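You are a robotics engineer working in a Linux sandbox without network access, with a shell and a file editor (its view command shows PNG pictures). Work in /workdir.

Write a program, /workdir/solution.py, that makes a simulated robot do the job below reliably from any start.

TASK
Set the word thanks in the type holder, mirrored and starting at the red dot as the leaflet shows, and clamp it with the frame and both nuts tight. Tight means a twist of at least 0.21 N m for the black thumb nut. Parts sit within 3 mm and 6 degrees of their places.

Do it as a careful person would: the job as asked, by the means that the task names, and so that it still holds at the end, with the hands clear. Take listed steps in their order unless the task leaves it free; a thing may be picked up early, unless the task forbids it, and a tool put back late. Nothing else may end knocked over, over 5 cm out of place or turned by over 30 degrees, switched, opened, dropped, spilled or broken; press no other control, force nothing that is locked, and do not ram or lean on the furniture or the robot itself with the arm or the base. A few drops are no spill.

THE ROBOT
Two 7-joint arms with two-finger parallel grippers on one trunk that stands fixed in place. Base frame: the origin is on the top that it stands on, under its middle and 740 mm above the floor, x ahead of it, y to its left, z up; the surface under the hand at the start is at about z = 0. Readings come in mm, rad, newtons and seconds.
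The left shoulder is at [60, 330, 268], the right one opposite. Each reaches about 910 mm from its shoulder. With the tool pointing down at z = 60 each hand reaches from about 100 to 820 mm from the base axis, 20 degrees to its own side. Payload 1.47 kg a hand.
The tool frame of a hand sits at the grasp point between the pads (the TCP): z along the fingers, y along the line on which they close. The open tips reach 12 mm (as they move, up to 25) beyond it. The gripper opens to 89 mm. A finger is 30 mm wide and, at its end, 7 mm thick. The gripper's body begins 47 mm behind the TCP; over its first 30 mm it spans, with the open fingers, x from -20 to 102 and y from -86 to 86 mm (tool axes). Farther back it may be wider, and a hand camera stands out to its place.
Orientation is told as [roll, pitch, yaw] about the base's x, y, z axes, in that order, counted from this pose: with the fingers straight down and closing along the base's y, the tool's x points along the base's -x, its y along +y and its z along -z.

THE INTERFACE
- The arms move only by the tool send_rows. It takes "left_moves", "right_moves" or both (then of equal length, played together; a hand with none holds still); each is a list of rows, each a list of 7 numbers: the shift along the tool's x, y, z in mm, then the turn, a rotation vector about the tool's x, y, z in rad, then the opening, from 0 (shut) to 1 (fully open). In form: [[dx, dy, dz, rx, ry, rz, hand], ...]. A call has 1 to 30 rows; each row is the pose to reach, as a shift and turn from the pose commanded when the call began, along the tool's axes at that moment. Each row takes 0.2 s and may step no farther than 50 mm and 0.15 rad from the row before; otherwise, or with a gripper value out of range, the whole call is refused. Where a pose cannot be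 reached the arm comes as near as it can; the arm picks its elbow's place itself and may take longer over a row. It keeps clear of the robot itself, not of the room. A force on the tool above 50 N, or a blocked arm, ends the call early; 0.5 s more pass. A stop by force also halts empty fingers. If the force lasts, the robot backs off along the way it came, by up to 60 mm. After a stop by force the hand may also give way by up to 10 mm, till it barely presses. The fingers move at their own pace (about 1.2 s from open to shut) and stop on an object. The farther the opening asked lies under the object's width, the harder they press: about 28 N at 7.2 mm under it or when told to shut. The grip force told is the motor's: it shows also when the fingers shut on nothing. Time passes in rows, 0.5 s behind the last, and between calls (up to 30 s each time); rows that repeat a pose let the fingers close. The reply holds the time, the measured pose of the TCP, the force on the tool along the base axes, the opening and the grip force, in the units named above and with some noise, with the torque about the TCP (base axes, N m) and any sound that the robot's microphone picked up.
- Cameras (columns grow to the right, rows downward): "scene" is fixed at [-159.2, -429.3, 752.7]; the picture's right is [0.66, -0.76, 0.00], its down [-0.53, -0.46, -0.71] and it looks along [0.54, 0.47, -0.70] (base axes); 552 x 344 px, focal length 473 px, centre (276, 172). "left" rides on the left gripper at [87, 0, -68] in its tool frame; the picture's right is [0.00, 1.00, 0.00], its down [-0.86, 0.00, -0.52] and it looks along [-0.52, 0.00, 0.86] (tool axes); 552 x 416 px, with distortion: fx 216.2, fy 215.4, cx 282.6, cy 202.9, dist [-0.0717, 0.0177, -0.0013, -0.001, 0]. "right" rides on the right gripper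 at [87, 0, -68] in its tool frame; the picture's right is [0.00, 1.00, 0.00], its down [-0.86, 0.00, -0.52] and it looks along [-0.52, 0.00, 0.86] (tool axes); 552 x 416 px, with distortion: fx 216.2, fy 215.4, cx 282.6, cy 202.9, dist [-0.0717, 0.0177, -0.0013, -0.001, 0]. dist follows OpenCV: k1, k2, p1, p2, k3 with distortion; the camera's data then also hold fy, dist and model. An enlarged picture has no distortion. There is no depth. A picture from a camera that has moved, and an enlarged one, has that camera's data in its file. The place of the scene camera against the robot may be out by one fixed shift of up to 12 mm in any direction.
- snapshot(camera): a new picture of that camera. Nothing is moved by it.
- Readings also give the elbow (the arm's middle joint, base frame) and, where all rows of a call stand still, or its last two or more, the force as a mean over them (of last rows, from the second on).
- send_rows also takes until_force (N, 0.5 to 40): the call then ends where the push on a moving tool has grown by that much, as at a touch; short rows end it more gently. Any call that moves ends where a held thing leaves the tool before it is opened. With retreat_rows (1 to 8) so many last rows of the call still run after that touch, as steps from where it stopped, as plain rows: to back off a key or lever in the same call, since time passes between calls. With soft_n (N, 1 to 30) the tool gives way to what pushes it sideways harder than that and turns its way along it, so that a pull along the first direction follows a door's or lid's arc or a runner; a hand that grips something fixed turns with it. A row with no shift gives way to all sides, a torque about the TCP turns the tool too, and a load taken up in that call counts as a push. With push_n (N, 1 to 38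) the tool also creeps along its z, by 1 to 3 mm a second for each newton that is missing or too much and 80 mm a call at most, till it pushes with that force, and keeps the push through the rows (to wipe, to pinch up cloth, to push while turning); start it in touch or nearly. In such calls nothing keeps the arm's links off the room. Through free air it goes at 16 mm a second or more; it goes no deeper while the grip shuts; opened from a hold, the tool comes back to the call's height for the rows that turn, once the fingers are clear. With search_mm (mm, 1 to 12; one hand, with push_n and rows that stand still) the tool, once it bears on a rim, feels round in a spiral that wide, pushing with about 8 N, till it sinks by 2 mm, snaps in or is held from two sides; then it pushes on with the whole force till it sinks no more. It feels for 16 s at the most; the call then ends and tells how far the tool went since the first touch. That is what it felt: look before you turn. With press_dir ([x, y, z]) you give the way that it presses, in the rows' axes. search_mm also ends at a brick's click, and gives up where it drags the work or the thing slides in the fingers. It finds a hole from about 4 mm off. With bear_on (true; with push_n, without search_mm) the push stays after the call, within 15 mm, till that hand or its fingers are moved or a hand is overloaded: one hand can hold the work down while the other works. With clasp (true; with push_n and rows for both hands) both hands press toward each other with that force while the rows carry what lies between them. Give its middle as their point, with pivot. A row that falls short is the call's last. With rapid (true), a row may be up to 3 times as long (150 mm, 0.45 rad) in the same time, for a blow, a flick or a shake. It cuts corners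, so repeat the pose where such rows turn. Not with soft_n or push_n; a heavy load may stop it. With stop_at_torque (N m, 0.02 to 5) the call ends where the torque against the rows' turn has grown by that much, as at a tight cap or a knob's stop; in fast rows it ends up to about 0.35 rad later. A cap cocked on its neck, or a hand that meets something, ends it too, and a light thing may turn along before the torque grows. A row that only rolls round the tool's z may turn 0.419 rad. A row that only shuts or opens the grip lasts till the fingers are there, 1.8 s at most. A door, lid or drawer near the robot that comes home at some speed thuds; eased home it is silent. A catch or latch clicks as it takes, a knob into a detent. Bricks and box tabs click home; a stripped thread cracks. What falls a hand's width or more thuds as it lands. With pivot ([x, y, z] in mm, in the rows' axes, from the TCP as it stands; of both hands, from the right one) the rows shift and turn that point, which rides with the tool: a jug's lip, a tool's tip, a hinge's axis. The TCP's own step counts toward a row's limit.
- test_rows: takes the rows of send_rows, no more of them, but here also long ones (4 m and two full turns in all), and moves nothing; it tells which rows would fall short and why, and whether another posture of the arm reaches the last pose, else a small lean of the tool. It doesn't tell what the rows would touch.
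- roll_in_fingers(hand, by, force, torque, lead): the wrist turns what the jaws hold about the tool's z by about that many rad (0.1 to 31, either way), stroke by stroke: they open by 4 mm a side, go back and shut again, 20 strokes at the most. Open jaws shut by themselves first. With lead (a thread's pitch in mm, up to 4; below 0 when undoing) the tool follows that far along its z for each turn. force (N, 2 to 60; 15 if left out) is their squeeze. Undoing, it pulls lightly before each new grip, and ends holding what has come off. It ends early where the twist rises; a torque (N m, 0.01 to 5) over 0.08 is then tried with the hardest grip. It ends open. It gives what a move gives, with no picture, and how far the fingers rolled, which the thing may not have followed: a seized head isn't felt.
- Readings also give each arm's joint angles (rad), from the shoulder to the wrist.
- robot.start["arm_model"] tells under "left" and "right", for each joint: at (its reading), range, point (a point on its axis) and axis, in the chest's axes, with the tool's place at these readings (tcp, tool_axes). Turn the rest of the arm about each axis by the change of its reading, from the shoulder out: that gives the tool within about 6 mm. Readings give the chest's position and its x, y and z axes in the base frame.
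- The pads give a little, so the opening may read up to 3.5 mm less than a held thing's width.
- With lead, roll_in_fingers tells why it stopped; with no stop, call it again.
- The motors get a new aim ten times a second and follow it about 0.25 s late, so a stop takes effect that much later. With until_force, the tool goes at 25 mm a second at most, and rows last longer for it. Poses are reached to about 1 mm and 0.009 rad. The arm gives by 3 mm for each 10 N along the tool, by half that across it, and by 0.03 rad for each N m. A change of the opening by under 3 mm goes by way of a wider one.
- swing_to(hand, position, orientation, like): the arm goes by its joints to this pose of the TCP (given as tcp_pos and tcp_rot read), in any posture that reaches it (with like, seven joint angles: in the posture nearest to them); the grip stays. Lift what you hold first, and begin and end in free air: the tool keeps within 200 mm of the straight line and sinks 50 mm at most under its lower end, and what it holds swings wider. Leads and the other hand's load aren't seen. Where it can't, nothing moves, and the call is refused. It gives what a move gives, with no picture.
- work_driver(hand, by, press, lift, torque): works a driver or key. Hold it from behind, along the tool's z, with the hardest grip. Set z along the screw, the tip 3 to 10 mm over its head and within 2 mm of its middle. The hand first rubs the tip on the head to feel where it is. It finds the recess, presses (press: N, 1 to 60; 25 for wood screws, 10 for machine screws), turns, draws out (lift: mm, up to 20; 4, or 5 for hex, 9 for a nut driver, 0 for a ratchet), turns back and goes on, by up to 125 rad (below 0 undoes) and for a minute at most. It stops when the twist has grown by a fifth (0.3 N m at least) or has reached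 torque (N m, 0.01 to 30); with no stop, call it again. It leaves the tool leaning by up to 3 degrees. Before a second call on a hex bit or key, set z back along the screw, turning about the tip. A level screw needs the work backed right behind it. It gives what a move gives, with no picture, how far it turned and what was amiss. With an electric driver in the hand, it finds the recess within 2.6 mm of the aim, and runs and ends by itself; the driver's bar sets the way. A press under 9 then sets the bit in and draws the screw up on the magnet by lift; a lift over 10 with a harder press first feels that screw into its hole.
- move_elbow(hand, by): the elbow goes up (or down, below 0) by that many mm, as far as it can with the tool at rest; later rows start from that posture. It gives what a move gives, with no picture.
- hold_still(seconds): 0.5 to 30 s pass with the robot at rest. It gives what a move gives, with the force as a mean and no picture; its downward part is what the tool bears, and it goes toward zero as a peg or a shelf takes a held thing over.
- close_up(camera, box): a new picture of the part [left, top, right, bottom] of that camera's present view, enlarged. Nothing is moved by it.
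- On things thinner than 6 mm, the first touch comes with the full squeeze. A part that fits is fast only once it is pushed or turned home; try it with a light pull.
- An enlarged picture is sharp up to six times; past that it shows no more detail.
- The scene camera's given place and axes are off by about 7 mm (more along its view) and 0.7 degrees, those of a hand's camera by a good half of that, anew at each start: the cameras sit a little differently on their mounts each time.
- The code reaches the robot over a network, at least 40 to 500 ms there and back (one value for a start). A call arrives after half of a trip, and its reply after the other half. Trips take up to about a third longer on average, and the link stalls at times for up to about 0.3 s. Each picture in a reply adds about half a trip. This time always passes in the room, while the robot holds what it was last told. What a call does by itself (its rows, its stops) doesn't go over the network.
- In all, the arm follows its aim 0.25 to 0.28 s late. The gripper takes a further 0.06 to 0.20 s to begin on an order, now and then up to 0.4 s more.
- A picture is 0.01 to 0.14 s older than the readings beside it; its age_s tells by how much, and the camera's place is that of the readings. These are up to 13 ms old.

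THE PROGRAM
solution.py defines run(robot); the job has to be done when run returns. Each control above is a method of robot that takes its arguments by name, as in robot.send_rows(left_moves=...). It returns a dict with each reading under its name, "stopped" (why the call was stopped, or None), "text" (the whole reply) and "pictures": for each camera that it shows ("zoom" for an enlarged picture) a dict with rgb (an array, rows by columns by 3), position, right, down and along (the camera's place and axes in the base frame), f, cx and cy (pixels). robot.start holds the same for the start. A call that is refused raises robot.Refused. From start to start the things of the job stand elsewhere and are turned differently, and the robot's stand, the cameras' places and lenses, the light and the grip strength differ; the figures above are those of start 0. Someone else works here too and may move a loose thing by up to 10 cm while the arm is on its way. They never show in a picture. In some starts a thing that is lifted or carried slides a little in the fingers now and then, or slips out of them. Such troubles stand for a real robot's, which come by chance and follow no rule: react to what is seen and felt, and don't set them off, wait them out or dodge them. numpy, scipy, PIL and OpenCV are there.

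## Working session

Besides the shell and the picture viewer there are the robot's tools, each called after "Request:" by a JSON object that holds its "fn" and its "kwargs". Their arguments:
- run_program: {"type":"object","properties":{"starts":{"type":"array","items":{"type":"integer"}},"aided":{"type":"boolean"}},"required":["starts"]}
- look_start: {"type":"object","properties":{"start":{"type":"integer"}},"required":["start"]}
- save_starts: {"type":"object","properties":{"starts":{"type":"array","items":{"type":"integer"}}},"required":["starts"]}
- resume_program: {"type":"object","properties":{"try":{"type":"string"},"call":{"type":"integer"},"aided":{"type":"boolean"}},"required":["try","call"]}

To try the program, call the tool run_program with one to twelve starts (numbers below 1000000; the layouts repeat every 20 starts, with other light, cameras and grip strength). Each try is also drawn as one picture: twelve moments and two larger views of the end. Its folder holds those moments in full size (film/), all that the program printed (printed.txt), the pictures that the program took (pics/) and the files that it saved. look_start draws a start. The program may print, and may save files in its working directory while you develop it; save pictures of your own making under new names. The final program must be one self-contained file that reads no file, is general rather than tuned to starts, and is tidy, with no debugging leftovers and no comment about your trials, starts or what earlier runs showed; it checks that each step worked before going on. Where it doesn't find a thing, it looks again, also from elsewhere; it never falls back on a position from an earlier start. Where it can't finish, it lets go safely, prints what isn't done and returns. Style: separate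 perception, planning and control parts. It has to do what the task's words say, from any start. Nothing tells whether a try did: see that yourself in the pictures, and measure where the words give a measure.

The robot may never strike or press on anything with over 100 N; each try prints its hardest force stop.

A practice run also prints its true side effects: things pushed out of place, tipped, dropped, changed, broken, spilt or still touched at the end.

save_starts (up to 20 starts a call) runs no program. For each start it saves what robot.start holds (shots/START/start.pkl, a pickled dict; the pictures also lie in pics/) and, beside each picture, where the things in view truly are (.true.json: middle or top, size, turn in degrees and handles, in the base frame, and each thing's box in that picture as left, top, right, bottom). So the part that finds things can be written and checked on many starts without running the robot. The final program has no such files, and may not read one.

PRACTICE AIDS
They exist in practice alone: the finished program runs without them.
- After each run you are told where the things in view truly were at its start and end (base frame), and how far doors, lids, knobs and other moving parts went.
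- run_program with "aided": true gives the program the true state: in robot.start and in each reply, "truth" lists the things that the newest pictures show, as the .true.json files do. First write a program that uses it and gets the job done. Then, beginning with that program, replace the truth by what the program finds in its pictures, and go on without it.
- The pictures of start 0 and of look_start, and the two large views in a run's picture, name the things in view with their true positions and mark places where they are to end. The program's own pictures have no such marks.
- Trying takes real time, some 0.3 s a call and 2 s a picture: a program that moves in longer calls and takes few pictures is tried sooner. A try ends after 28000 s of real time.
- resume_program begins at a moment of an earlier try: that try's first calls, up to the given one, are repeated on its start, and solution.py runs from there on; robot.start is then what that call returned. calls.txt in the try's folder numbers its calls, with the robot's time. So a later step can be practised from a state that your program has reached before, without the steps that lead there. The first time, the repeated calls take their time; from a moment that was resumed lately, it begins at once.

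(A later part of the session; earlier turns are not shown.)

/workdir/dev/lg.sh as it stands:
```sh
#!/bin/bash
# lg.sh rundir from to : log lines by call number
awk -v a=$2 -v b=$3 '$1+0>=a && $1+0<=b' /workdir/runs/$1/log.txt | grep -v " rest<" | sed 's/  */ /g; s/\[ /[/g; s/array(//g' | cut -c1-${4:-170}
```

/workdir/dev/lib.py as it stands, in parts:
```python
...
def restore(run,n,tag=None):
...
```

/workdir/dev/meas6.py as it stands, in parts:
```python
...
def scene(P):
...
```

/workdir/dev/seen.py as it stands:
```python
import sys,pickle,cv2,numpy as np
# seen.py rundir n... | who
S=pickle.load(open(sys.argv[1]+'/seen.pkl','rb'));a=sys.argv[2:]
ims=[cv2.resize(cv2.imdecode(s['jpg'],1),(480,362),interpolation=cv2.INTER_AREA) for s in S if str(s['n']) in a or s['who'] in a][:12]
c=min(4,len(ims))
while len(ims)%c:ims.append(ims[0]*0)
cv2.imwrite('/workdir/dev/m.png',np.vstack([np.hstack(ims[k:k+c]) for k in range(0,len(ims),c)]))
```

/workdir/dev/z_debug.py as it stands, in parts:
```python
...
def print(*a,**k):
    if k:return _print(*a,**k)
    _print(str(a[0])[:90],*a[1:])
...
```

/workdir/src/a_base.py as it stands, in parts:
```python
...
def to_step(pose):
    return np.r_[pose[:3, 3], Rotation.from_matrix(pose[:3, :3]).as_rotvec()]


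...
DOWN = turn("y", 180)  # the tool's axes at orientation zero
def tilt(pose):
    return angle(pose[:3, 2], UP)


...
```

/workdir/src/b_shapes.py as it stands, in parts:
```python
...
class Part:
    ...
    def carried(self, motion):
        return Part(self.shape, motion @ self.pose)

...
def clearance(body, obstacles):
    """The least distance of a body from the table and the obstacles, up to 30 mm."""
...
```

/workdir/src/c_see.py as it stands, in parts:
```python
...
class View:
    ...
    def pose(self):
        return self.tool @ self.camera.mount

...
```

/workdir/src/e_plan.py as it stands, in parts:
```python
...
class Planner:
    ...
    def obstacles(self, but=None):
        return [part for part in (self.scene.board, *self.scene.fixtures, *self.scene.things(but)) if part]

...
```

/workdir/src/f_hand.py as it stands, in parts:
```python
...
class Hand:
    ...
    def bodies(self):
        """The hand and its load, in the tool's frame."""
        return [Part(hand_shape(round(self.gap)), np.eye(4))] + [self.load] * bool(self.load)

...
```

View /workdir/dev/m.png

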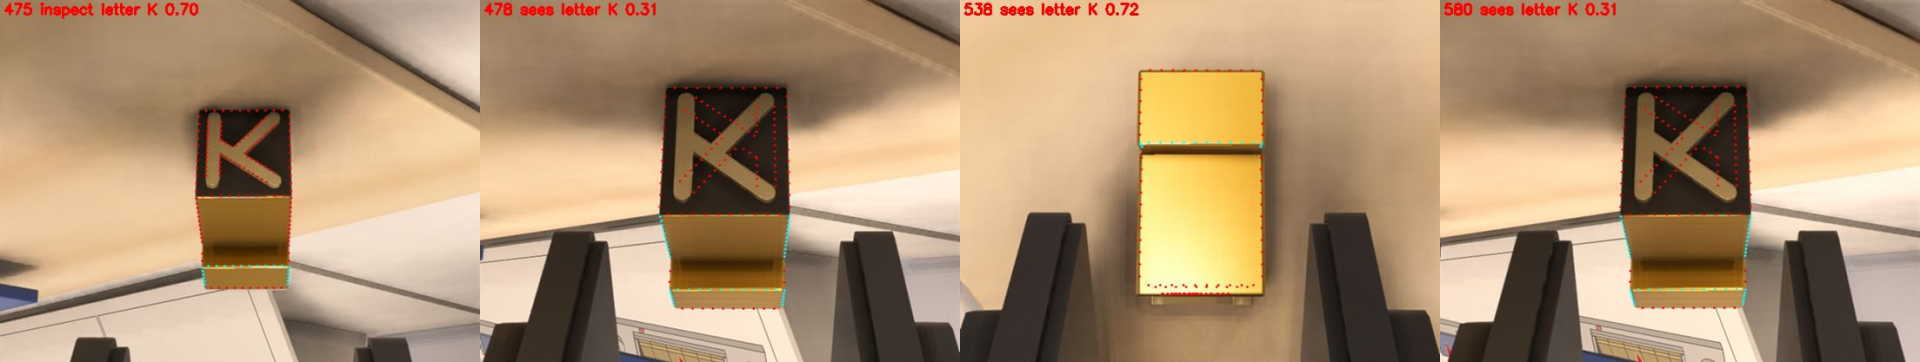

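```bash
cd /workdir; grep -h "PLAN\|TRUTH\|SEE inspect fr" runs/032_start69/log.txt | awk '$1>=437 && $1<800' | sed 's/  */ /g; s/array(//g' | cut -c1-150; dev/lg.sh 032_start69 658 670 130; echo; grep -h "PLAN\|TRUTH\|SEE inspect fr" runs/032_start77/log.txt | awk '$1>=700' | sed 's/  */ /g; s/array(//g' | cut -c1-150; dev/lg.sh 032_start77 722 733 130
```

```text
438 TRUTH blue clamp frame [270. 12. 11.] yaw -92.0 tilt 0
453 SEE inspect frame 0.92 [269.7 12.1 8.1 0. -0. 88.4] tilt 0.0 cpu 0.8 ('err', [-0.3, 0.1, -0.4]))
456 PLAN frame [269.7 12.1 10.6] left cost 4.08 w 0 weak 0.00 tooltilt 0 ([308.9, 4.3, 8.1]), 0) cpu 10.2
462 SEE inspect frame 0.92 [269.4 11.7 8.1 0. 0. 88.5] tilt 0.0 cpu 0.7 ('err', [-0.6, -0.3, -0.4]))
469 SEE inspect frame 0.06 [291.8 11.5 30.4 14.6 -0.6 80.4] tilt 13.5 cpu 4.9
482 SEE inspect frame 0.96 [270.1 11.3 8.1 -0. 0. 88.4] tilt 0.0 cpu 0.6 ('err', [ 0.1, -0.7, -0.4]))
485 PLAN frame [270.1 11.3 10.6] left cost 4.08 w 0 weak 0.00 tooltilt 0 ([309.3, 3.5, 8.1]), 0) cpu 8.6
491 SEE inspect frame 0.97 [269.4 11.5 8.1 0. 0. 88.3] tilt 0.0 cpu 0.7 ('err', [-0.6, -0.5, -0.4]))
498 SEE inspect frame 0.09 [291.5 0.5 42.3 -3.8 11.2 92.4] tilt 10.5 cpu 4.3
511 SEE inspect frame 0.94 [269.9 11.3 8. -0. 0. 88.4] tilt 0.0 cpu 0.6 ('err', [-0.1, -0.7, -0.5]))
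514 PLAN frame [269.9 11.3 10.5] left cost 4.08 w 0 weak 0.00 tooltilt 0 ([309.2, 3.5, 8. ]), 0) cpu 7.5
520 SEE inspect frame 0.89 [269.7 11.3 8. 0. -0. 88.3] tilt 0.0 cpu 0.7 ('err', [-0.3, -0.7, -0.5]))
527 SEE inspect frame 0.18 [290.5 7.3 44.1 -2.5 16.6 93.4] tilt 15.0 cpu 4.5
541 SEE inspect frame 0.94 [269.5 12. 8. -0. 0. 88.4] tilt 0.0 cpu 0.7 ('err', [-0.5, -0. , -0.5]))
544 PLAN frame [269.5 12. 10.5] left cost 4.08 w 0 weak 0.00 tooltilt 0 ([308.8, 4.2, 8. ]), 0) cpu 10.1
550 SEE inspect frame 0.85 [269.6 11.4 8. 0. 0. 88.4] tilt 0.0 cpu 0.7 ('err', [-0.4, -0.6, -0.5]))
557 SEE inspect frame 0.11 [289.3 9. 10.4 3.5 2.7 86.1] tilt 4.0 cpu 4.2
570 SEE inspect frame 0.93 [270.1 12.1 8. 0. 0. 88.3] tilt 0.0 cpu 0.6 ('err', [ 0.1, 0.1, -0.5]))
573 PLAN frame [270.1 12.1 10.5] left cost 4.10 w 0 weak 0.00 tooltilt 0 ([309.3, 4.2, 8. ]), 0) cpu 7.6
579 SEE inspect frame 0.88 [269.6 11.6 8. 0. 0. 88.3] tilt 0.0 cpu 0.6 ('err', [-0.4, -0.4, -0.5]))
586 SEE inspect frame 0.11 [291.9 10.7 9.6 1.2 1.9 90.2] tilt 2.0 cpu 6.0
599 SEE inspect frame 0.95 [270.7 10.8 8. -0. 0. 88.3] tilt 0.0 cpu 0.7 ('err', [ 0.7, -0.2, -0.5]))
602 PLAN frame [270.7 10.8 10.5] left cost 4.09 w 0 weak 0.00 tooltilt 0 ([309.9, 3. , 8. ]), 0) cpu 8.6
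608 SEE inspect frame 0.92 [270.4 11.7 8. 0. 0. 88.3] tilt 0.0 cpu 0.5 ('err', [ 0.4, 0.7, -0.5]))
615 SEE inspect frame 0.36 [293.8 12.3 45.2 -0.1 25.6 93.4] tilt 22.8 cpu 3.9
628 SEE inspect frame 0.94 [271.9 10.4 8. -0. 0. 87.4] tilt 0.0 cpu 0.7 ('err', [-0.1, -0.6, -0.5]))
631 PLAN frame [271.9 10.4 10.5] left cost 4.08 w 0 weak 0.00 tooltilt 0 ([311.2, 2.6, 8. ]), 0) cpu 8.1
637 SEE inspect frame 0.91 [272.1 11. 8. 0. 0. 87.3] tilt 0.0 cpu 0.6 ('err', [ 0.1, -0. , -0.5]))
644 SEE inspect frame 0.31 [285.9 12.2 31.2 -5.8 -10.1 84.9] tilt 10.6 cpu 4.8
658 SEE inspect frame 0.94 [272.3 11.1 8. -0. 0. 87.4] tilt 0.0 cpu 0.7 ('err', [ 0.3, 0.1, -0.5]))
660 PLAN frame [272.3 11.1 10.5] left cost 4.09 w 0 weak 0.00 tooltilt 0 ([311.5, 3.3, 8. ]), 0) cpu 10.3
666 SEE inspect frame 0.91 [272.6 10.5 8. -0. -0. 87.3] tilt 0.0 cpu 0.6 ('err', [ 0.6, -0.5, -0.5]))
683 SEE inspect frame 0.95 [272.5 11.1 8. 0. 0. 87.4] tilt 0.0 cpu 0.8 ('err', [ 0.5, 0.1, -0.5]))
685 PLAN frame [272.5 11.1 10.5] right cost 4.12 w 0 weak 0.00 tooltilt 0 ([311.7, 3.3, 8. ]), 0) cpu 9.8
691 SEE inspect frame 0.97 [272.8 11.1 8. 0. -0. 87.5] tilt 0.0 cpu 0.6 ('err', [ 0.8, 0.1, -0.5]))
698 SEE inspect frame 0.09 [291.2 9. 24.3 13.5 2.9 79.2] tilt 12.7 cpu 4.3
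712 SEE inspect frame 0.96 [273.2 10.5 8. -0. 0. 87.4] tilt 0.0 cpu 0.6 ('err', [ 0.2, -0.5, -0.5]))
714 PLAN frame [273.2 10.5 10.5] left cost 4.10 w 0 weak 0.00 tooltilt 0 ([312.4, 2.7, 8. ]), 0) cpu 9.7
720 SEE inspect frame 0.93 [272.6 10.9 8. -0. 0. 87.4] tilt 0.0 cpu 0.8 ('err', [-0.4, -0.1, -0.5]))
727 SEE inspect frame 0.19 [294.5 9.8 9.3 1.5 1.9 88. ] tilt 2.2 cpu 5.0
740 SEE inspect frame 0.93 [272.8 10.3 8.1 -0. 0. 87.3] tilt 0.0 cpu 0.6 ('err', [-0.2, -0.7, -0.4]))
743 PLAN frame [272.8 10.3 10.6] right cost 4.11 w 0 weak 0.00 tooltilt 0 ([312. , 2.5, 8.1]), 0) cpu 9.9
749 SEE inspect frame 0.98 [272.7 10.7 8. -0. 0. 87.5] tilt 0.0 cpu 0.7 ('err', [-0.3, -0.3, -0.5]))
756 SEE inspect frame 0.13 [294.9 8.7 9.2 1.6 1.1 85.3] tilt 1.8 cpu 4.9
770 SEE inspect frame 0.94 [272.4 11.2 8.1 -0. 0. 87.4] tilt 0.0 cpu 0.7 ('err', [-0.6, 0.2, -0.4]))
772 PLAN frame [272.4 11.2 10.6] right cost 4.11 w 0 weak 0.00 tooltilt 0 ([311.7, 3.4, 8.1]), 0) cpu 12.0
778 SEE inspect frame 0.94 [272.9 11.3 8.1 -0. -0. 87.4] tilt 0.0 cpu 0.8 ('err', [-0.1, 0.3, -0.4]))
795 SEE inspect frame 0.95 [272.8 11.3 8.1 0. 0. 87.4] tilt 0.0 cpu 0.8 ('err', [-0.2, 0.3, -0.4]))
797 PLAN frame [272.8 11.3 10.6] right cost 4.11 w 0 weak 0.00 tooltilt 0 ([312. , 3.5, 8.1]), 0) cpu 11.6
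658 SEE inspect frame 0.94 [272.3 11.1 8. -0. 0. 87.4] tilt 0.0 cpu 0.7 ('err', [0.3, 0.1, -0.5]))
659 SEE find_small_things nut 0.87 [424.6 -303.5 8.1 -0. 0. 29.7] tilt 0.0 cpu 0.1 ('err', [1.6, -1.5, 0.1]))
660 SEE find_small_things nut 0.86 [382.7 -145.6 8.1 -0. -0. 30. ] tilt 0.0 cpu 0.1 ('err', [0.7, -0.6, 0.1]))
660 PLAN frame [272.3 11.1 10.5] left cost 4.09 w 0 weak 0.00 tooltilt 0 ([311.5, 3.3, 8. ]), 0) cpu 10.3
661 1082 travel<park r [217.5 -517.3 220.3] F [-0.2 -0.3 -0.1] Tz 0.03 gap 88.6 0.1 [0. 2.7 1.6] 
662 1084 set_gap<approach l [290. 160.1 299.8] F [-0.8 -0.2 -1. ] Tz 0.0 gap 10.2 0.0 
663 1086 travel<approach l [272.7 10.7 109.6] F [0.8 -0.3 0.6] Tz -0.03 gap 10.2 0.1 [0. 2.5 -0.6] 
664 1087 move<travel l [272. 11. 107.] F [-0.4 -0.3 -0.3] Tz 0.01 gap 10.2 0.0 
666 SEE inspect frame 0.91 [272.6 10.5 8. -0. -0. 87.3] tilt 0.0 cpu 0.6 ('err', [0.6, -0.5, -0.5]))
667 1090 set_gap<drag l [272.3 10.9 107.2] F [0.5 0.4 -0.6] Tz 0.0 gap 0.2 20.0 
668 1092 move<drag l [272.4 9.8 45.4] F [1. 0.4 -0.8] Tz 0.0 gap 0.2 20.0 
669 1095 feel<drag l [272.9 10.8 32.4] F [0.4 0.1 0.3] Tz 0.0 gap 0.2 20.4 
669 SETBACK the fingers missed the frame
670 1097 move<let_go l [272.4 10.5 77.3] F [-0.1 0.1 -0.6] Tz 0.02 gap 0.2 20.0 

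704 TRUTH blue clamp frame [234. -17. 20.] yaw -119.0 tilt 28
721 SEE inspect frame 0.91 [233.1 -14.5 18.8 25. 14.4 59.9] tilt 27.5 cpu 5.2 ('err', [0.1, 1.9, 1. ]))
723 PLAN frame [234.1 -15.1 21. ] right cost 4.04 w 0 weak 0.00 tooltilt 25 ([266.3, -36.7, 18.8]), 27) cpu 6.3
729 SEE inspect frame 0.89 [233.1 -15.4 18.3 25. 14.8 59.8] tilt 27.7 cpu 0.7 ('err', [0.2, 1. , 0.5]))
732 TRUTH blue clamp frame [256. -35. 11.] yaw -132.0 tilt 0
750 SEE inspect frame 0.95 [255.2 -34.6 8.1 0. 0. 47.7] tilt 0.0 cpu 0.6 ('err', [-0.8, 0.4, -0.4]))
752 PLAN frame [255.2 -34.6 10.6] right cost 1.58 w 44.0 weak 0.30 tooltilt 0 None cpu 0.4
759 SEE inspect frame 0.94 [255.8 -35.2 8. 0. 0. 47.7] tilt 0.0 cpu 0.7 ('err', [-0.2, -0.2, -0.5]))
789 SEE inspect frame 0.91 [257. -35.9 9.9 -1.2 -1.3 47.9] tilt 1.7 cpu 0.7 ('err', [-0.1, -0.8, 1.4]))
793 PLAN letter K [168.5 -30.8 40.4] right cost 1.04 w 22.0 weak 0.00 tooltilt 0 None cpu 0.5
836 SEE inspect frame 0.94 [257.9 -35.5 8.1 -0. -0. 48. ] tilt 0.0 cpu 0.7 ('err', [ 0.9, -0.5, -0.4]))
850 SEE inspect frame 0.96 [256.8 -32.7 8. 0. -0. 48. ] tilt 0.0 cpu 0.9 ('err', [-0.2, 2.3, -0.5]))
864 SEE inspect frame 0.95 [255.7 -34.1 8. 0. 0. 48. ] tilt 0.0 cpu 0.8 ('err', [-1.3, 0.9, -0.5]))
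882 SEE inspect frame 0.93 [256.4 -36.2 8. -0. -0. 47.9] tilt 0.0 cpu 0.8 ('err', [-0.6, -1.2, -0.5]))
899 SEE inspect frame 0.94 [258.1 -35.3 8.1 -0. -0. 48. ] tilt 0.0 cpu 0.9 ('err', [ 1.1, -0.3, -0.4]))
722 SEE find_small_things nut 0.85 [299. -241. 7.7 0. 0. 9. ] tilt 0.0 cpu 0.1 ('err', [0. , 1. , -0.3]))
723 SEE find_small_things nut 0.88 [338.1 -292.2 7.7 -0. -0. 24.6] tilt 0.0 cpu 0.1 ('err', [0.1, 0.8, -0.3]))
723 PLAN frame [234.1 -15.1 21. ] right cost 4.04 w 0 weak 0.00 tooltilt 25 ([266.3, -36.7, 18.8]), 27) cpu 6.3
724 1180 travel<park l [216.7 517.6 220.1] F [-0.5 0.2 -1.1] Tz 0.0 gap 88.7 0.1 [-0. 2.7 0.5] 
725 1182 set_gap<approach r [290.3 -199.8 299.9] F [0. -0.1 1.7] Tz 0.0 gap 10.1 0.0 
726 1185 follow<travel r [270.4 -68.8 206.7] F [-0.5 0.1 0.4] Tz -0.03 gap 10.1 0.0 
727 1187 follow<travel r [193.3 5.9 124.6] F [0.1 0. 0. ] Tz -0.01 gap 10.1 0.1 
729 SEE inspect frame 0.89 [233.1 -15.4 18.3 25. 14.8 59.8] tilt 27.7 cpu 0.7 ('err', [0.2, 1. , 0.5]))
730 1190 set_gap<drag r [193.2 6. 124.7] F [0.2 -0.4 -0.7] Tz -0.01 gap 0.0 23.0 
731 1192 move<drag r [220.4 -7.7 68.3] F [1.4 -0.5 -0.3] Tz -0.01 gap 0.0 22.6 
732 TRUTH blue clamp frame [256. -35. 11.] yaw -132.0 tilt 0
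732 1195 feel<drag r [220.4 -8.4 54.9] F [0.4 0.7 0.6] Tz 0.0 gap 0.0 22.8 
732 SETBACK the fingers missed the frame
733 1197 move<let_go r [204.5 0.9 96. ] F [-0.9 -0.1 -0.1] Tz 0.05 gap 0.0 23.1 
```

```bash
cd /workdir; dev/lg.sh 032_start77 759 800 150 | grep -v "survey\|find_small" | sed 's/Tz [-0-9.]*//'; for s in 64 72; do grep -h "PLAN frame\|TRUTH blue\|inject frame" runs/032_start$s/log.txt | sed 's/  */ /g; s/array(//g' | cut -c1-150; done; grep -h "PLAN frame" runs/02[0-5]*/log.txt | grep " 1[01]\.[0-9]\]"
```

```text
759 SEE inspect frame 0.94 [255.8 -35.2 8. 0. 0. 47.7] tilt 0.0 cpu 0.7 ('err', [-0.2, -0.2, -0.5]))
760 1236 move<reach_in r [255.9 -37.1 60.6] F [0.2 -1. -1. ]  gap 54.1 0.0 
762 1238 move<trim r [255.1 -35.2 60.3] F [0.5 0.3 0.1]  gap 54.1 0.1 
764 SEE sees frame 0.95 moved [0.3 0.1 0.7]
765 1241 feel<reach_in r [255.4 -34. 32.7] F [-0.5 -0.3 0.3]  gap 54.1 0.1 
767 1243 move<trim r [255.6 -35. 32.7] F [-0.1 0.2 0.8]  gap 54.1 0.0 
769 1245 set_gap<pick r [255.6 -34.9 32.7] F [-0.3 -0.1 1.1]  gap 44.0 28.0 
770 1248 move<pick r [255.5 -34.8 87.8] F [1.1 -0.2 0.5]  gap 31.9 0.0 stopped in row 6 (right hand): the held thing left the tool
770 SETBACK the frame has slipped out of the fingers
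771 1249 move<let_go r [256.1 -35.3 133.6] F [-0.4 -0.2 0.3]  gap 31.9 0.1 
780 SEE measure_holder holder 0.75 [-1.3 -0.2 0.1 -0. 0.1 -0.1] tilt 0.1 cpu 0.3 ('err', [2.5, -1.8, 2. ]))
781 SEE sees_seated letter S 0.96 [-52.3 3. 12. -0. -0. -0.6] tilt 0.0 cpu 0.0 ('err', [-0.4, -1.3, 0. ]))
782 SEE sees_seated letter S 0.00 [-56.7 0.8 12. 0. 0. 0. ] tilt 0.0 cpu 0.0 ('err', [-1. , -6.2, 0. ]))
783 SEE sees_seated letter K 0.96 [-34.3 3. 12. -0. 0. -0.7] tilt 0.0 cpu 0.0 ('err', [-0.2, -1.4, 0. ]))
784 SEE sees_seated letter K 0.00 [-31.4 -0.6 12. 0. 0. 0. ] tilt 0.0 cpu 0.0 ('err', [4.4, -1.1, 0. ]))
785 SEE sees_seated letter N 0.95 [-14. 2.9 12. -0. 0. -0.6] tilt 0.0 cpu 0.0 ('err', [0.2, -0.8, 0. ]))
786 SEE sees_seated letter N 0.87 [-13.6 1.1 12. 0. 0. -1.5] tilt 0.0 cpu 0.0 ('err', [2. , -1.5, 0. ]))
787 SEE sees_seated letter K 0.96 [-34.3 3. 12. -0. 0. -0.7] tilt 0.0 cpu 0.0 ('err', [-0.2, -1.4, 0. ]))
788 SEE sees_seated letter K 0.00 [-31.4 -0.6 12. 0. 0. 0. ] tilt 0.0 cpu 0.0 ('err', [4.4, -1.1, 0. ]))
789 SEE inspect frame 0.91 [257. -35.9 9.9 -1.2 -1.3 47.9] tilt 1.7 cpu 0.7 ('err', [-0.1, -0.8, 1.4]))
793 PLAN letter K [168.5 -30.8 40.4] right cost 1.04 w 22.0 weak 0.00 tooltilt 0 None cpu 0.5
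794 1277 travel<park l [249.8 229. 315.2] F [-0.3 0.6 -0.4]  gap 88.7 0.1 [0. 2.5 -1.1] 
795 1280 travel<park l [216.6 517.5 220.1] F [-0.6 -0.5 -0.1]  gap 88.7 0.0 [-0. 2.7 0.5] 
796 1281 set_gap<approach r [290.5 -160.1 300.1] F [0.5 0.2 -0.4]  gap 31.6 0.0 
797 1284 travel<approach r [162.8 -38.2 134. ] F [-0.1 0. 0.3]  gap 31.6 0.0 [0. 2.7 0.2] 
799 SEE inspect letter K 0.79 [167.6 -29.6 21.3 -0.5 0.7 55.7] tilt 0.8 cpu 0.8 ('err', [-0.2, -0.4, 1.3]))
800 1287 move<reach_in r [163.3 -35.7 90.5] F [-0.1 -0.1 0.3]  gap 31.6 0.1 
613 PLAN frame [457.9 -14.2 20.5] right cost 0.76 w 44.0 weak 0.30 tooltilt 0 None cpu 0.6
625 SETBACK inject frame [ 2.3 -80.3 44.4]
643 PLAN frame [458.2 -16.1 20.5] right cost 0.80 w 44.0 weak 0.30 tooltilt 0 None cpu 0.6
671 TRUTH blue clamp frame [379. -20. 35.] yaw -86.0 tilt 0
757 PLAN frame [458.5 -16.8 20.5] right cost 0.87 w 44.0 weak 0.30 tooltilt 0 None cpu 0.5
770 SETBACK inject frame [-13.5 100. 16.2]
771 TRUTH blue clamp frame [316. 27. 11.] yaw -94.0 tilt 0
789 PLAN frame [315.8 27.8 10.6] left cost 1.57 w 44.0 weak 0.30 tooltilt 0 None cpu 0.4
814 TRUTH blue clamp frame [213. 24. 33.] yaw -96.0 tilt 8
```

```bash
cd /workdir; cat > dev/slips.py <<'E'
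import glob,re,sys,numpy as np
n=0
for d in sorted(sum((glob.glob('/workdir/runs/'+p+'*') for p in sys.argv[1:]),[])):
    try:L=open(d+'/log.txt').read().split('\n')
    except:continue
    inj=False
    for l in L:
        w=l.split();m=re.match(r'(\d+) (\d+) (\S+) [lr] \[([^\]]*)\]',l)
        if m:
            last=(int(m[2]),m[3],np.array(m[4].split(),float))
            if m[3]=='set_gap<pick':pk=last;inj=False;n+=1
        if 'inject' in l:inj=True
        if ('has slipped' in l or 'not sit in the f' in l) and not inj:print(d.split('/')[-1],w[0],w[4] if w[3]=='letter' else w[3],'slip' if 'slipped' in l else 'SIT','dt',last[0]-pk[0],last[1],'dist %d z %d'%(np.linalg.norm((last[2]-pk[2])[:2]),last[2][2]-pk[2][2]))
print(n,'picks')
E
python3 dev/slips.py 023 024 025 031 032
```

```text
025_start52 77 H slip dt 6 follow<travel dist 0 z 22
025_start52 287 S slip dt 8 follow<travel dist 43 z 30
025_start52 429 nut slip dt 7 follow<travel dist 90 z 22
025_start55 133 A slip dt 9 follow<travel dist 77 z 21
025_start55 166 A slip dt 1 follow<move dist 1 z 21
025_start59 127 H slip dt 2 follow<move dist 21 z 50
025_start59 387 K slip dt 9 follow<travel dist 93 z 24
031_start98 110 H slip dt 8 follow<travel dist 79 z 32
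031_start98 714 frame slip dt 8 follow<travel dist 136 z 51
032_start45 538 nut SIT dt 55 rest<look dist 339 z 51
032_start60 175 H slip dt 7 follow<travel dist 70 z 66
032_start60 429 N slip dt 1 move<pick dist 1 z 20
032_start63 169 N slip dt 8 follow<travel dist 28 z 51
032_start63 248 H slip dt 13 follow<travel dist 55 z 41
032_start63 395 N slip dt 2 move<pick dist 0 z 21
032_start66 133 H slip dt 5 follow<travel dist 1 z 22
032_start66 335 H slip dt 7 follow<travel dist 19 z 33
032_start66 443 A slip dt 5 follow<travel dist 65 z 34
032_start66 546 A slip dt 1 move<pick dist 0 z 24
032_start71 350 A slip dt 12 follow<travel dist 127 z 60
032_start72 365 N slip dt 8 follow<travel dist 79 z 60
032_start72 590 K slip dt 19 follow<travel dist 299 z 23
032_start72 678 S slip dt 7 follow<travel dist 66 z 22
032_start77 281 H slip dt 6 follow<travel dist 0 z 21
032_start77 770 frame slip dt 3 move<pick dist 0 z 55
445 picks
```

```bash
cd /workdir; grep -h "PLAN\|TRUTH\|SEE \(sees\|meas\|inspect l\)\|SETB" runs/032_start63/log.txt | awk '$1>=393 && $1<530' | sed 's/  */ /g; s/array(//g; s/cpu [0-9.]*//' | cut -c1-140; echo;  grep -h "PLAN\|TRUTH\|SEE \|SETB" runs/032_start61/log.txt | awk '$1>=119 && $1<142' | sed 's/  */ /g; s/array(//g; s/cpu [0-9.]*//' | cut -c1-140 | grep -v " 0.9[0-9] "
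```

```text
395 SETBACK the letter N has slipped out of the fingers
396 SETBACK the right hand's move ended early (stopped in row 1 (right hand): the held thing left the tool; the commanded pose is now the me
413 SEE measure_holder holder 0.62 [-1.1 2.4 0. 0. -0. 1.4] tilt 0.0  ('err', [1.7, 0.3, 1. ]))
414 SEE sees_seated letter A 0.88 [10.5 -2.5 12. -0. -0. -1.5] tilt 0.0  ('err', [ 0.4, -1.2, -0. ]))
415 SEE sees_seated letter A 0.00 [ 8.5 -2.5 12. 0. -0. -0.8] tilt 0.0  ('err', [ 0.4, 0.8, -0. ]))
416 SEE sees_seated letter H 0.95 [33.8 -2.8 12. -0. -0. -1.3] tilt 0.0  ('err', [-0.5, -1.5, -0. ]))
417 SEE sees_seated letter H 0.00 [33. -2.3 12. 0. 0. 0. ] tilt 0.0  ('err', [-0.1, -0.7, -0. ]))
418 SEE sees_seated letter T 0.94 [54.7 -3.2 12. 0. -0. -1.3] tilt 0.0  ('err', [-0.6, -1.5, -0. ]))
419 SEE sees_seated letter T 0.00 [54. -2.3 12. 0. 0. 0. ] tilt 0.0  ('err', [ 0.3, -0.7, -0. ]))
420 SEE sees_seated letter T 0.94 [54.7 -3.2 12. 0. -0. -1.2] tilt 0.0  ('err', [-0.6, -1.5, -0. ]))
421 SEE sees_seated letter T 0.00 [54. -2.3 12. 0. 0. 0. ] tilt 0.0  ('err', [ 0.3, -0.7, -0. ]))
429 SETBACK no hand can reach the seat of the letter T
436 SEE measure_holder holder 0.80 [ 0.2 -1.5 -0. -0. 0. -1. ] tilt 0.1  ('err', [ 0.3, 0. , -0.5]))
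437 SEE sees_seated letter T 0.88 [53.9 0.5 12. -0. -0. 0.8] tilt 0.0  ('err', [ 0.6, -0.9, -0.1]))
438 SEE sees_seated letter H 0.92 [33.1 0.5 12. -0. -0. -0.2] tilt 0.0  ('err', [ 0.7, -1.1, -0.1]))
439 SEE sees_seated letter A 0.95 [ 9.9 0.3 12. -0. -0. -0.4] tilt 0.0  ('err', [ 1.5, -0.8, -0.1]))
440 SEE sees_seated letter N 0.06 [-12.6 1.8 12. 0. 0. 1.9] tilt 0.0 
441 SEE sees_seated letter N 0.01 [-11.7 -1.3 12. 0. 0. -0.5] tilt 0.0 
447 PLAN letter N [ 202.5 -332.1 10.4] right cost 3.73 w 22.0 weak 0.79 tooltilt 38 ([254.3, 186.7, 18.5]), 90) 
460 SEE inspect letter N 0.83 [ 199.7 -314.6 10.3 65.7 71.5 -65.7] tilt 90.0  ('err', [ 0.2, -0.5, -0.7]))
463 SEE sees letter N 0.75 moved [-0.2 1. -6.9]
463 SETBACK the letter N is no longer where it was
488 SEE measure_holder holder 0.74 [ 0.1 -0.6 0. 0.1 -0. -0.1] tilt 0.1  ('err', [-0.4, -0. , 1. ]))
489 SEE sees_seated letter A 0.94 [ 7.3 0.1 12. -0. -0. -0. ] tilt 0.0  ('err', [ 0.7, 1.7, -0. ]))
490 SEE sees_seated letter N 0.07 [-15.4 0.6 12. 0. 0. 0.1] tilt 0.0 
491 SEE sees_seated letter N 0.04 [-11.1 0.8 12. -0. -0. 0.4] tilt 0.0 
497 PLAN letter N [ 201.2 -330. 10.2] right cost 3.97 w 32.0 weak 0.40 tooltilt 38 ([ 377.8, -196.4, 18.5]), 90) 
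519 SEE inspect letter N 0.70 [ 199.4 -314.5 10.3 65.6 71.6 -65.6] tilt 90.0  ('err', [-0.1, -0.4, -0.7]))
522 SEE sees letter N 0.85 moved [ 0.6 -0.5 -2.1]
523 SETBACK the fingers met something on their way

119 SETBACK inject letter A [ 5. 35.3 84. ]
120 TRUTH letter a type [180. 9. 11.] yaw -141.0 tilt 90
122 SETBACK the letter A has slipped out of the fingers
131 SEE measure_holder holder 0.72 [ 0.4 0.9 -0. 0. -0.1 -0.3] tilt 0.1  ('err', [-1.4, 0.4, 1. ]))
133 SEE sees_seated letter A 0.11 [ 5.4 -0. 12. -0. 0. -3.8] tilt 0.0 
134 SEE sees_seated letter A 0.00 [ 5.1 2.2 12. 0. 0. 0. ] tilt 0.0 
137 SEE find_small_things letter A 0.88 [166.2 19.7 11. 30.2 86.3 -30.2] tilt 90.0  ('err', [-0.5, 0.1, 0. ]))
140 SEE find_small_things nut 0.85 [ 412.7 -233. 8.1 -0. -0. 1.3] tilt 0.0  ('err', [ 0.7, -3. , 0.1]))
141 SEE find_small_things nut 0.86 [379.1 -90.2 7.8 -0. -0. -5.4] tilt 0.0  ('err', [ 0.1, -2.2, -0.2]))
141 SETBACK no hand can reach the seat of the letter A
```

```bash
cd /workdir; dev/lg.sh 032_start63 516 525 170; cat > /tmp/t.py <<'E'
exec(open('/workdir/dev/lib.py').read())
j,S=restore('032_start61',141,'no hand');print([(p.shape.name,p.middle) for p in j.scene.loose],[s.shape.name for s in j.scene.seated],[to_step(p.pose) for p in j.scene.seated.values()])
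j,S=restore('032_start63',523,'met');h=j.hands[1];b=h.bodies[0].carried(h.pose)
print(tilt(h.pose@DOWN),h.pose,[(o.shape.name,round(clearance(b,[o]),1)) for o in j.planner.obstacles()],h.joints)
E
python3 /tmp/t.py; python3 dev/seen.py runs/032_start63 413 460 463 519 522; cp dev/m.png /tmp/m1.png;  python3 dev/seen.py runs/032_start45 538; python3 -c "
import cv2,numpy as np
a=cv2.imread('/tmp/m1.png');b=cv2.imread('/workdir/dev/m.png');a[-b.shape[0]:,480:960]=b[:,:480];cv2.imwrite('/workdir/dev/m.png',a)"
```

```text
516 1120 right_elbow<follow r [210.2 -370.1 114. ] F [-0.6 -0.7 0.4] Tz 0.03 gap 42.3 0.0 [0. 2.9 -2.3] 
517 1122 follow<travel r [204.2 -367.3 87. ] F [-0.5 -0.5 0.6] Tz 0.02 gap 42.3 0.1 
519 SEE inspect letter N 0.70 [199.4 -314.5 10.3 65.6 71.6 -65.6] tilt 90.0 cpu 2.0 ('err', [-0.1, -0.4, -0.7]))
520 1127 move<reach_in r [202. -342.9 53.9] F [0.3 -0.5 0.9] Tz 0.01 gap 42.3 0.1 
522 SEE sees letter N 0.85 moved [0.6 -0.5 -2.1]
523 1131 feel<reach_in r [201.1 -337.1 46.4] F [0.5 0.7 0.2] Tz -0.02 gap 42.3 0.1 right hand out of reach, approached as far as the arm can: row 4 (row 4: the arm would 
523 SETBACK the fingers met something on their way
524 1133 move<let_go r [204.1 -365.1 82.3] F [0.5 -0.1 -0.1] Tz -0.01 gap 42.3 0.0 
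525 1144 follow<travel r [223. -358.9 135.4] F [0.6 0.6 -0.2] Tz 0.01 gap 42.3 0.0 
[('frame', array([454.3 , -12.43,  20.54])), ('letter K', array([379.62, 363.59,  16.94])), ('letter A', array([179.54,   9.14,  11.02])), ('letter S', array([229.84, 275.5 ,  24.86])), ('letter N', array([ 227.69, -246.01,   25.03])), ('nut', array([ 412.67, -233.03,   15.14])), ('nut', array([379.15, -90.21,  14.75]))] ['letter T', 'letter H'] [array([52.15,  0.1 , 12.01, -0.  , -0.  ,  0.  ]), array([28.2 , -0.59, 11.99, -0.  ,  0.  ,  0.  ])]
37.414293824617936 [[  -0.07    1.     -0.05  201.1 ]
 [   0.79    0.09    0.61 -337.1 ]
 [   0.61    0.     -0.79   46.4 ]
 [   0.      0.      0.      1.  ]] [('board', np.float64(16.7)), ('stand', np.float64(17.3)), ('surroundings', np.float64(18.1)), ('holder', np.float64(18.1)), ('frame', np.float64(18.1)), ('letter S', np.float64(18.1)), ('letter K', np.float64(18.1)), ('nut', np.float64(18.1)), ('nut', np.float64(18.1)), ('letter N', np.float64(4.7))] [-0.63 -0.38 -0.09  3.07  0.49  1.   -2.75]
```

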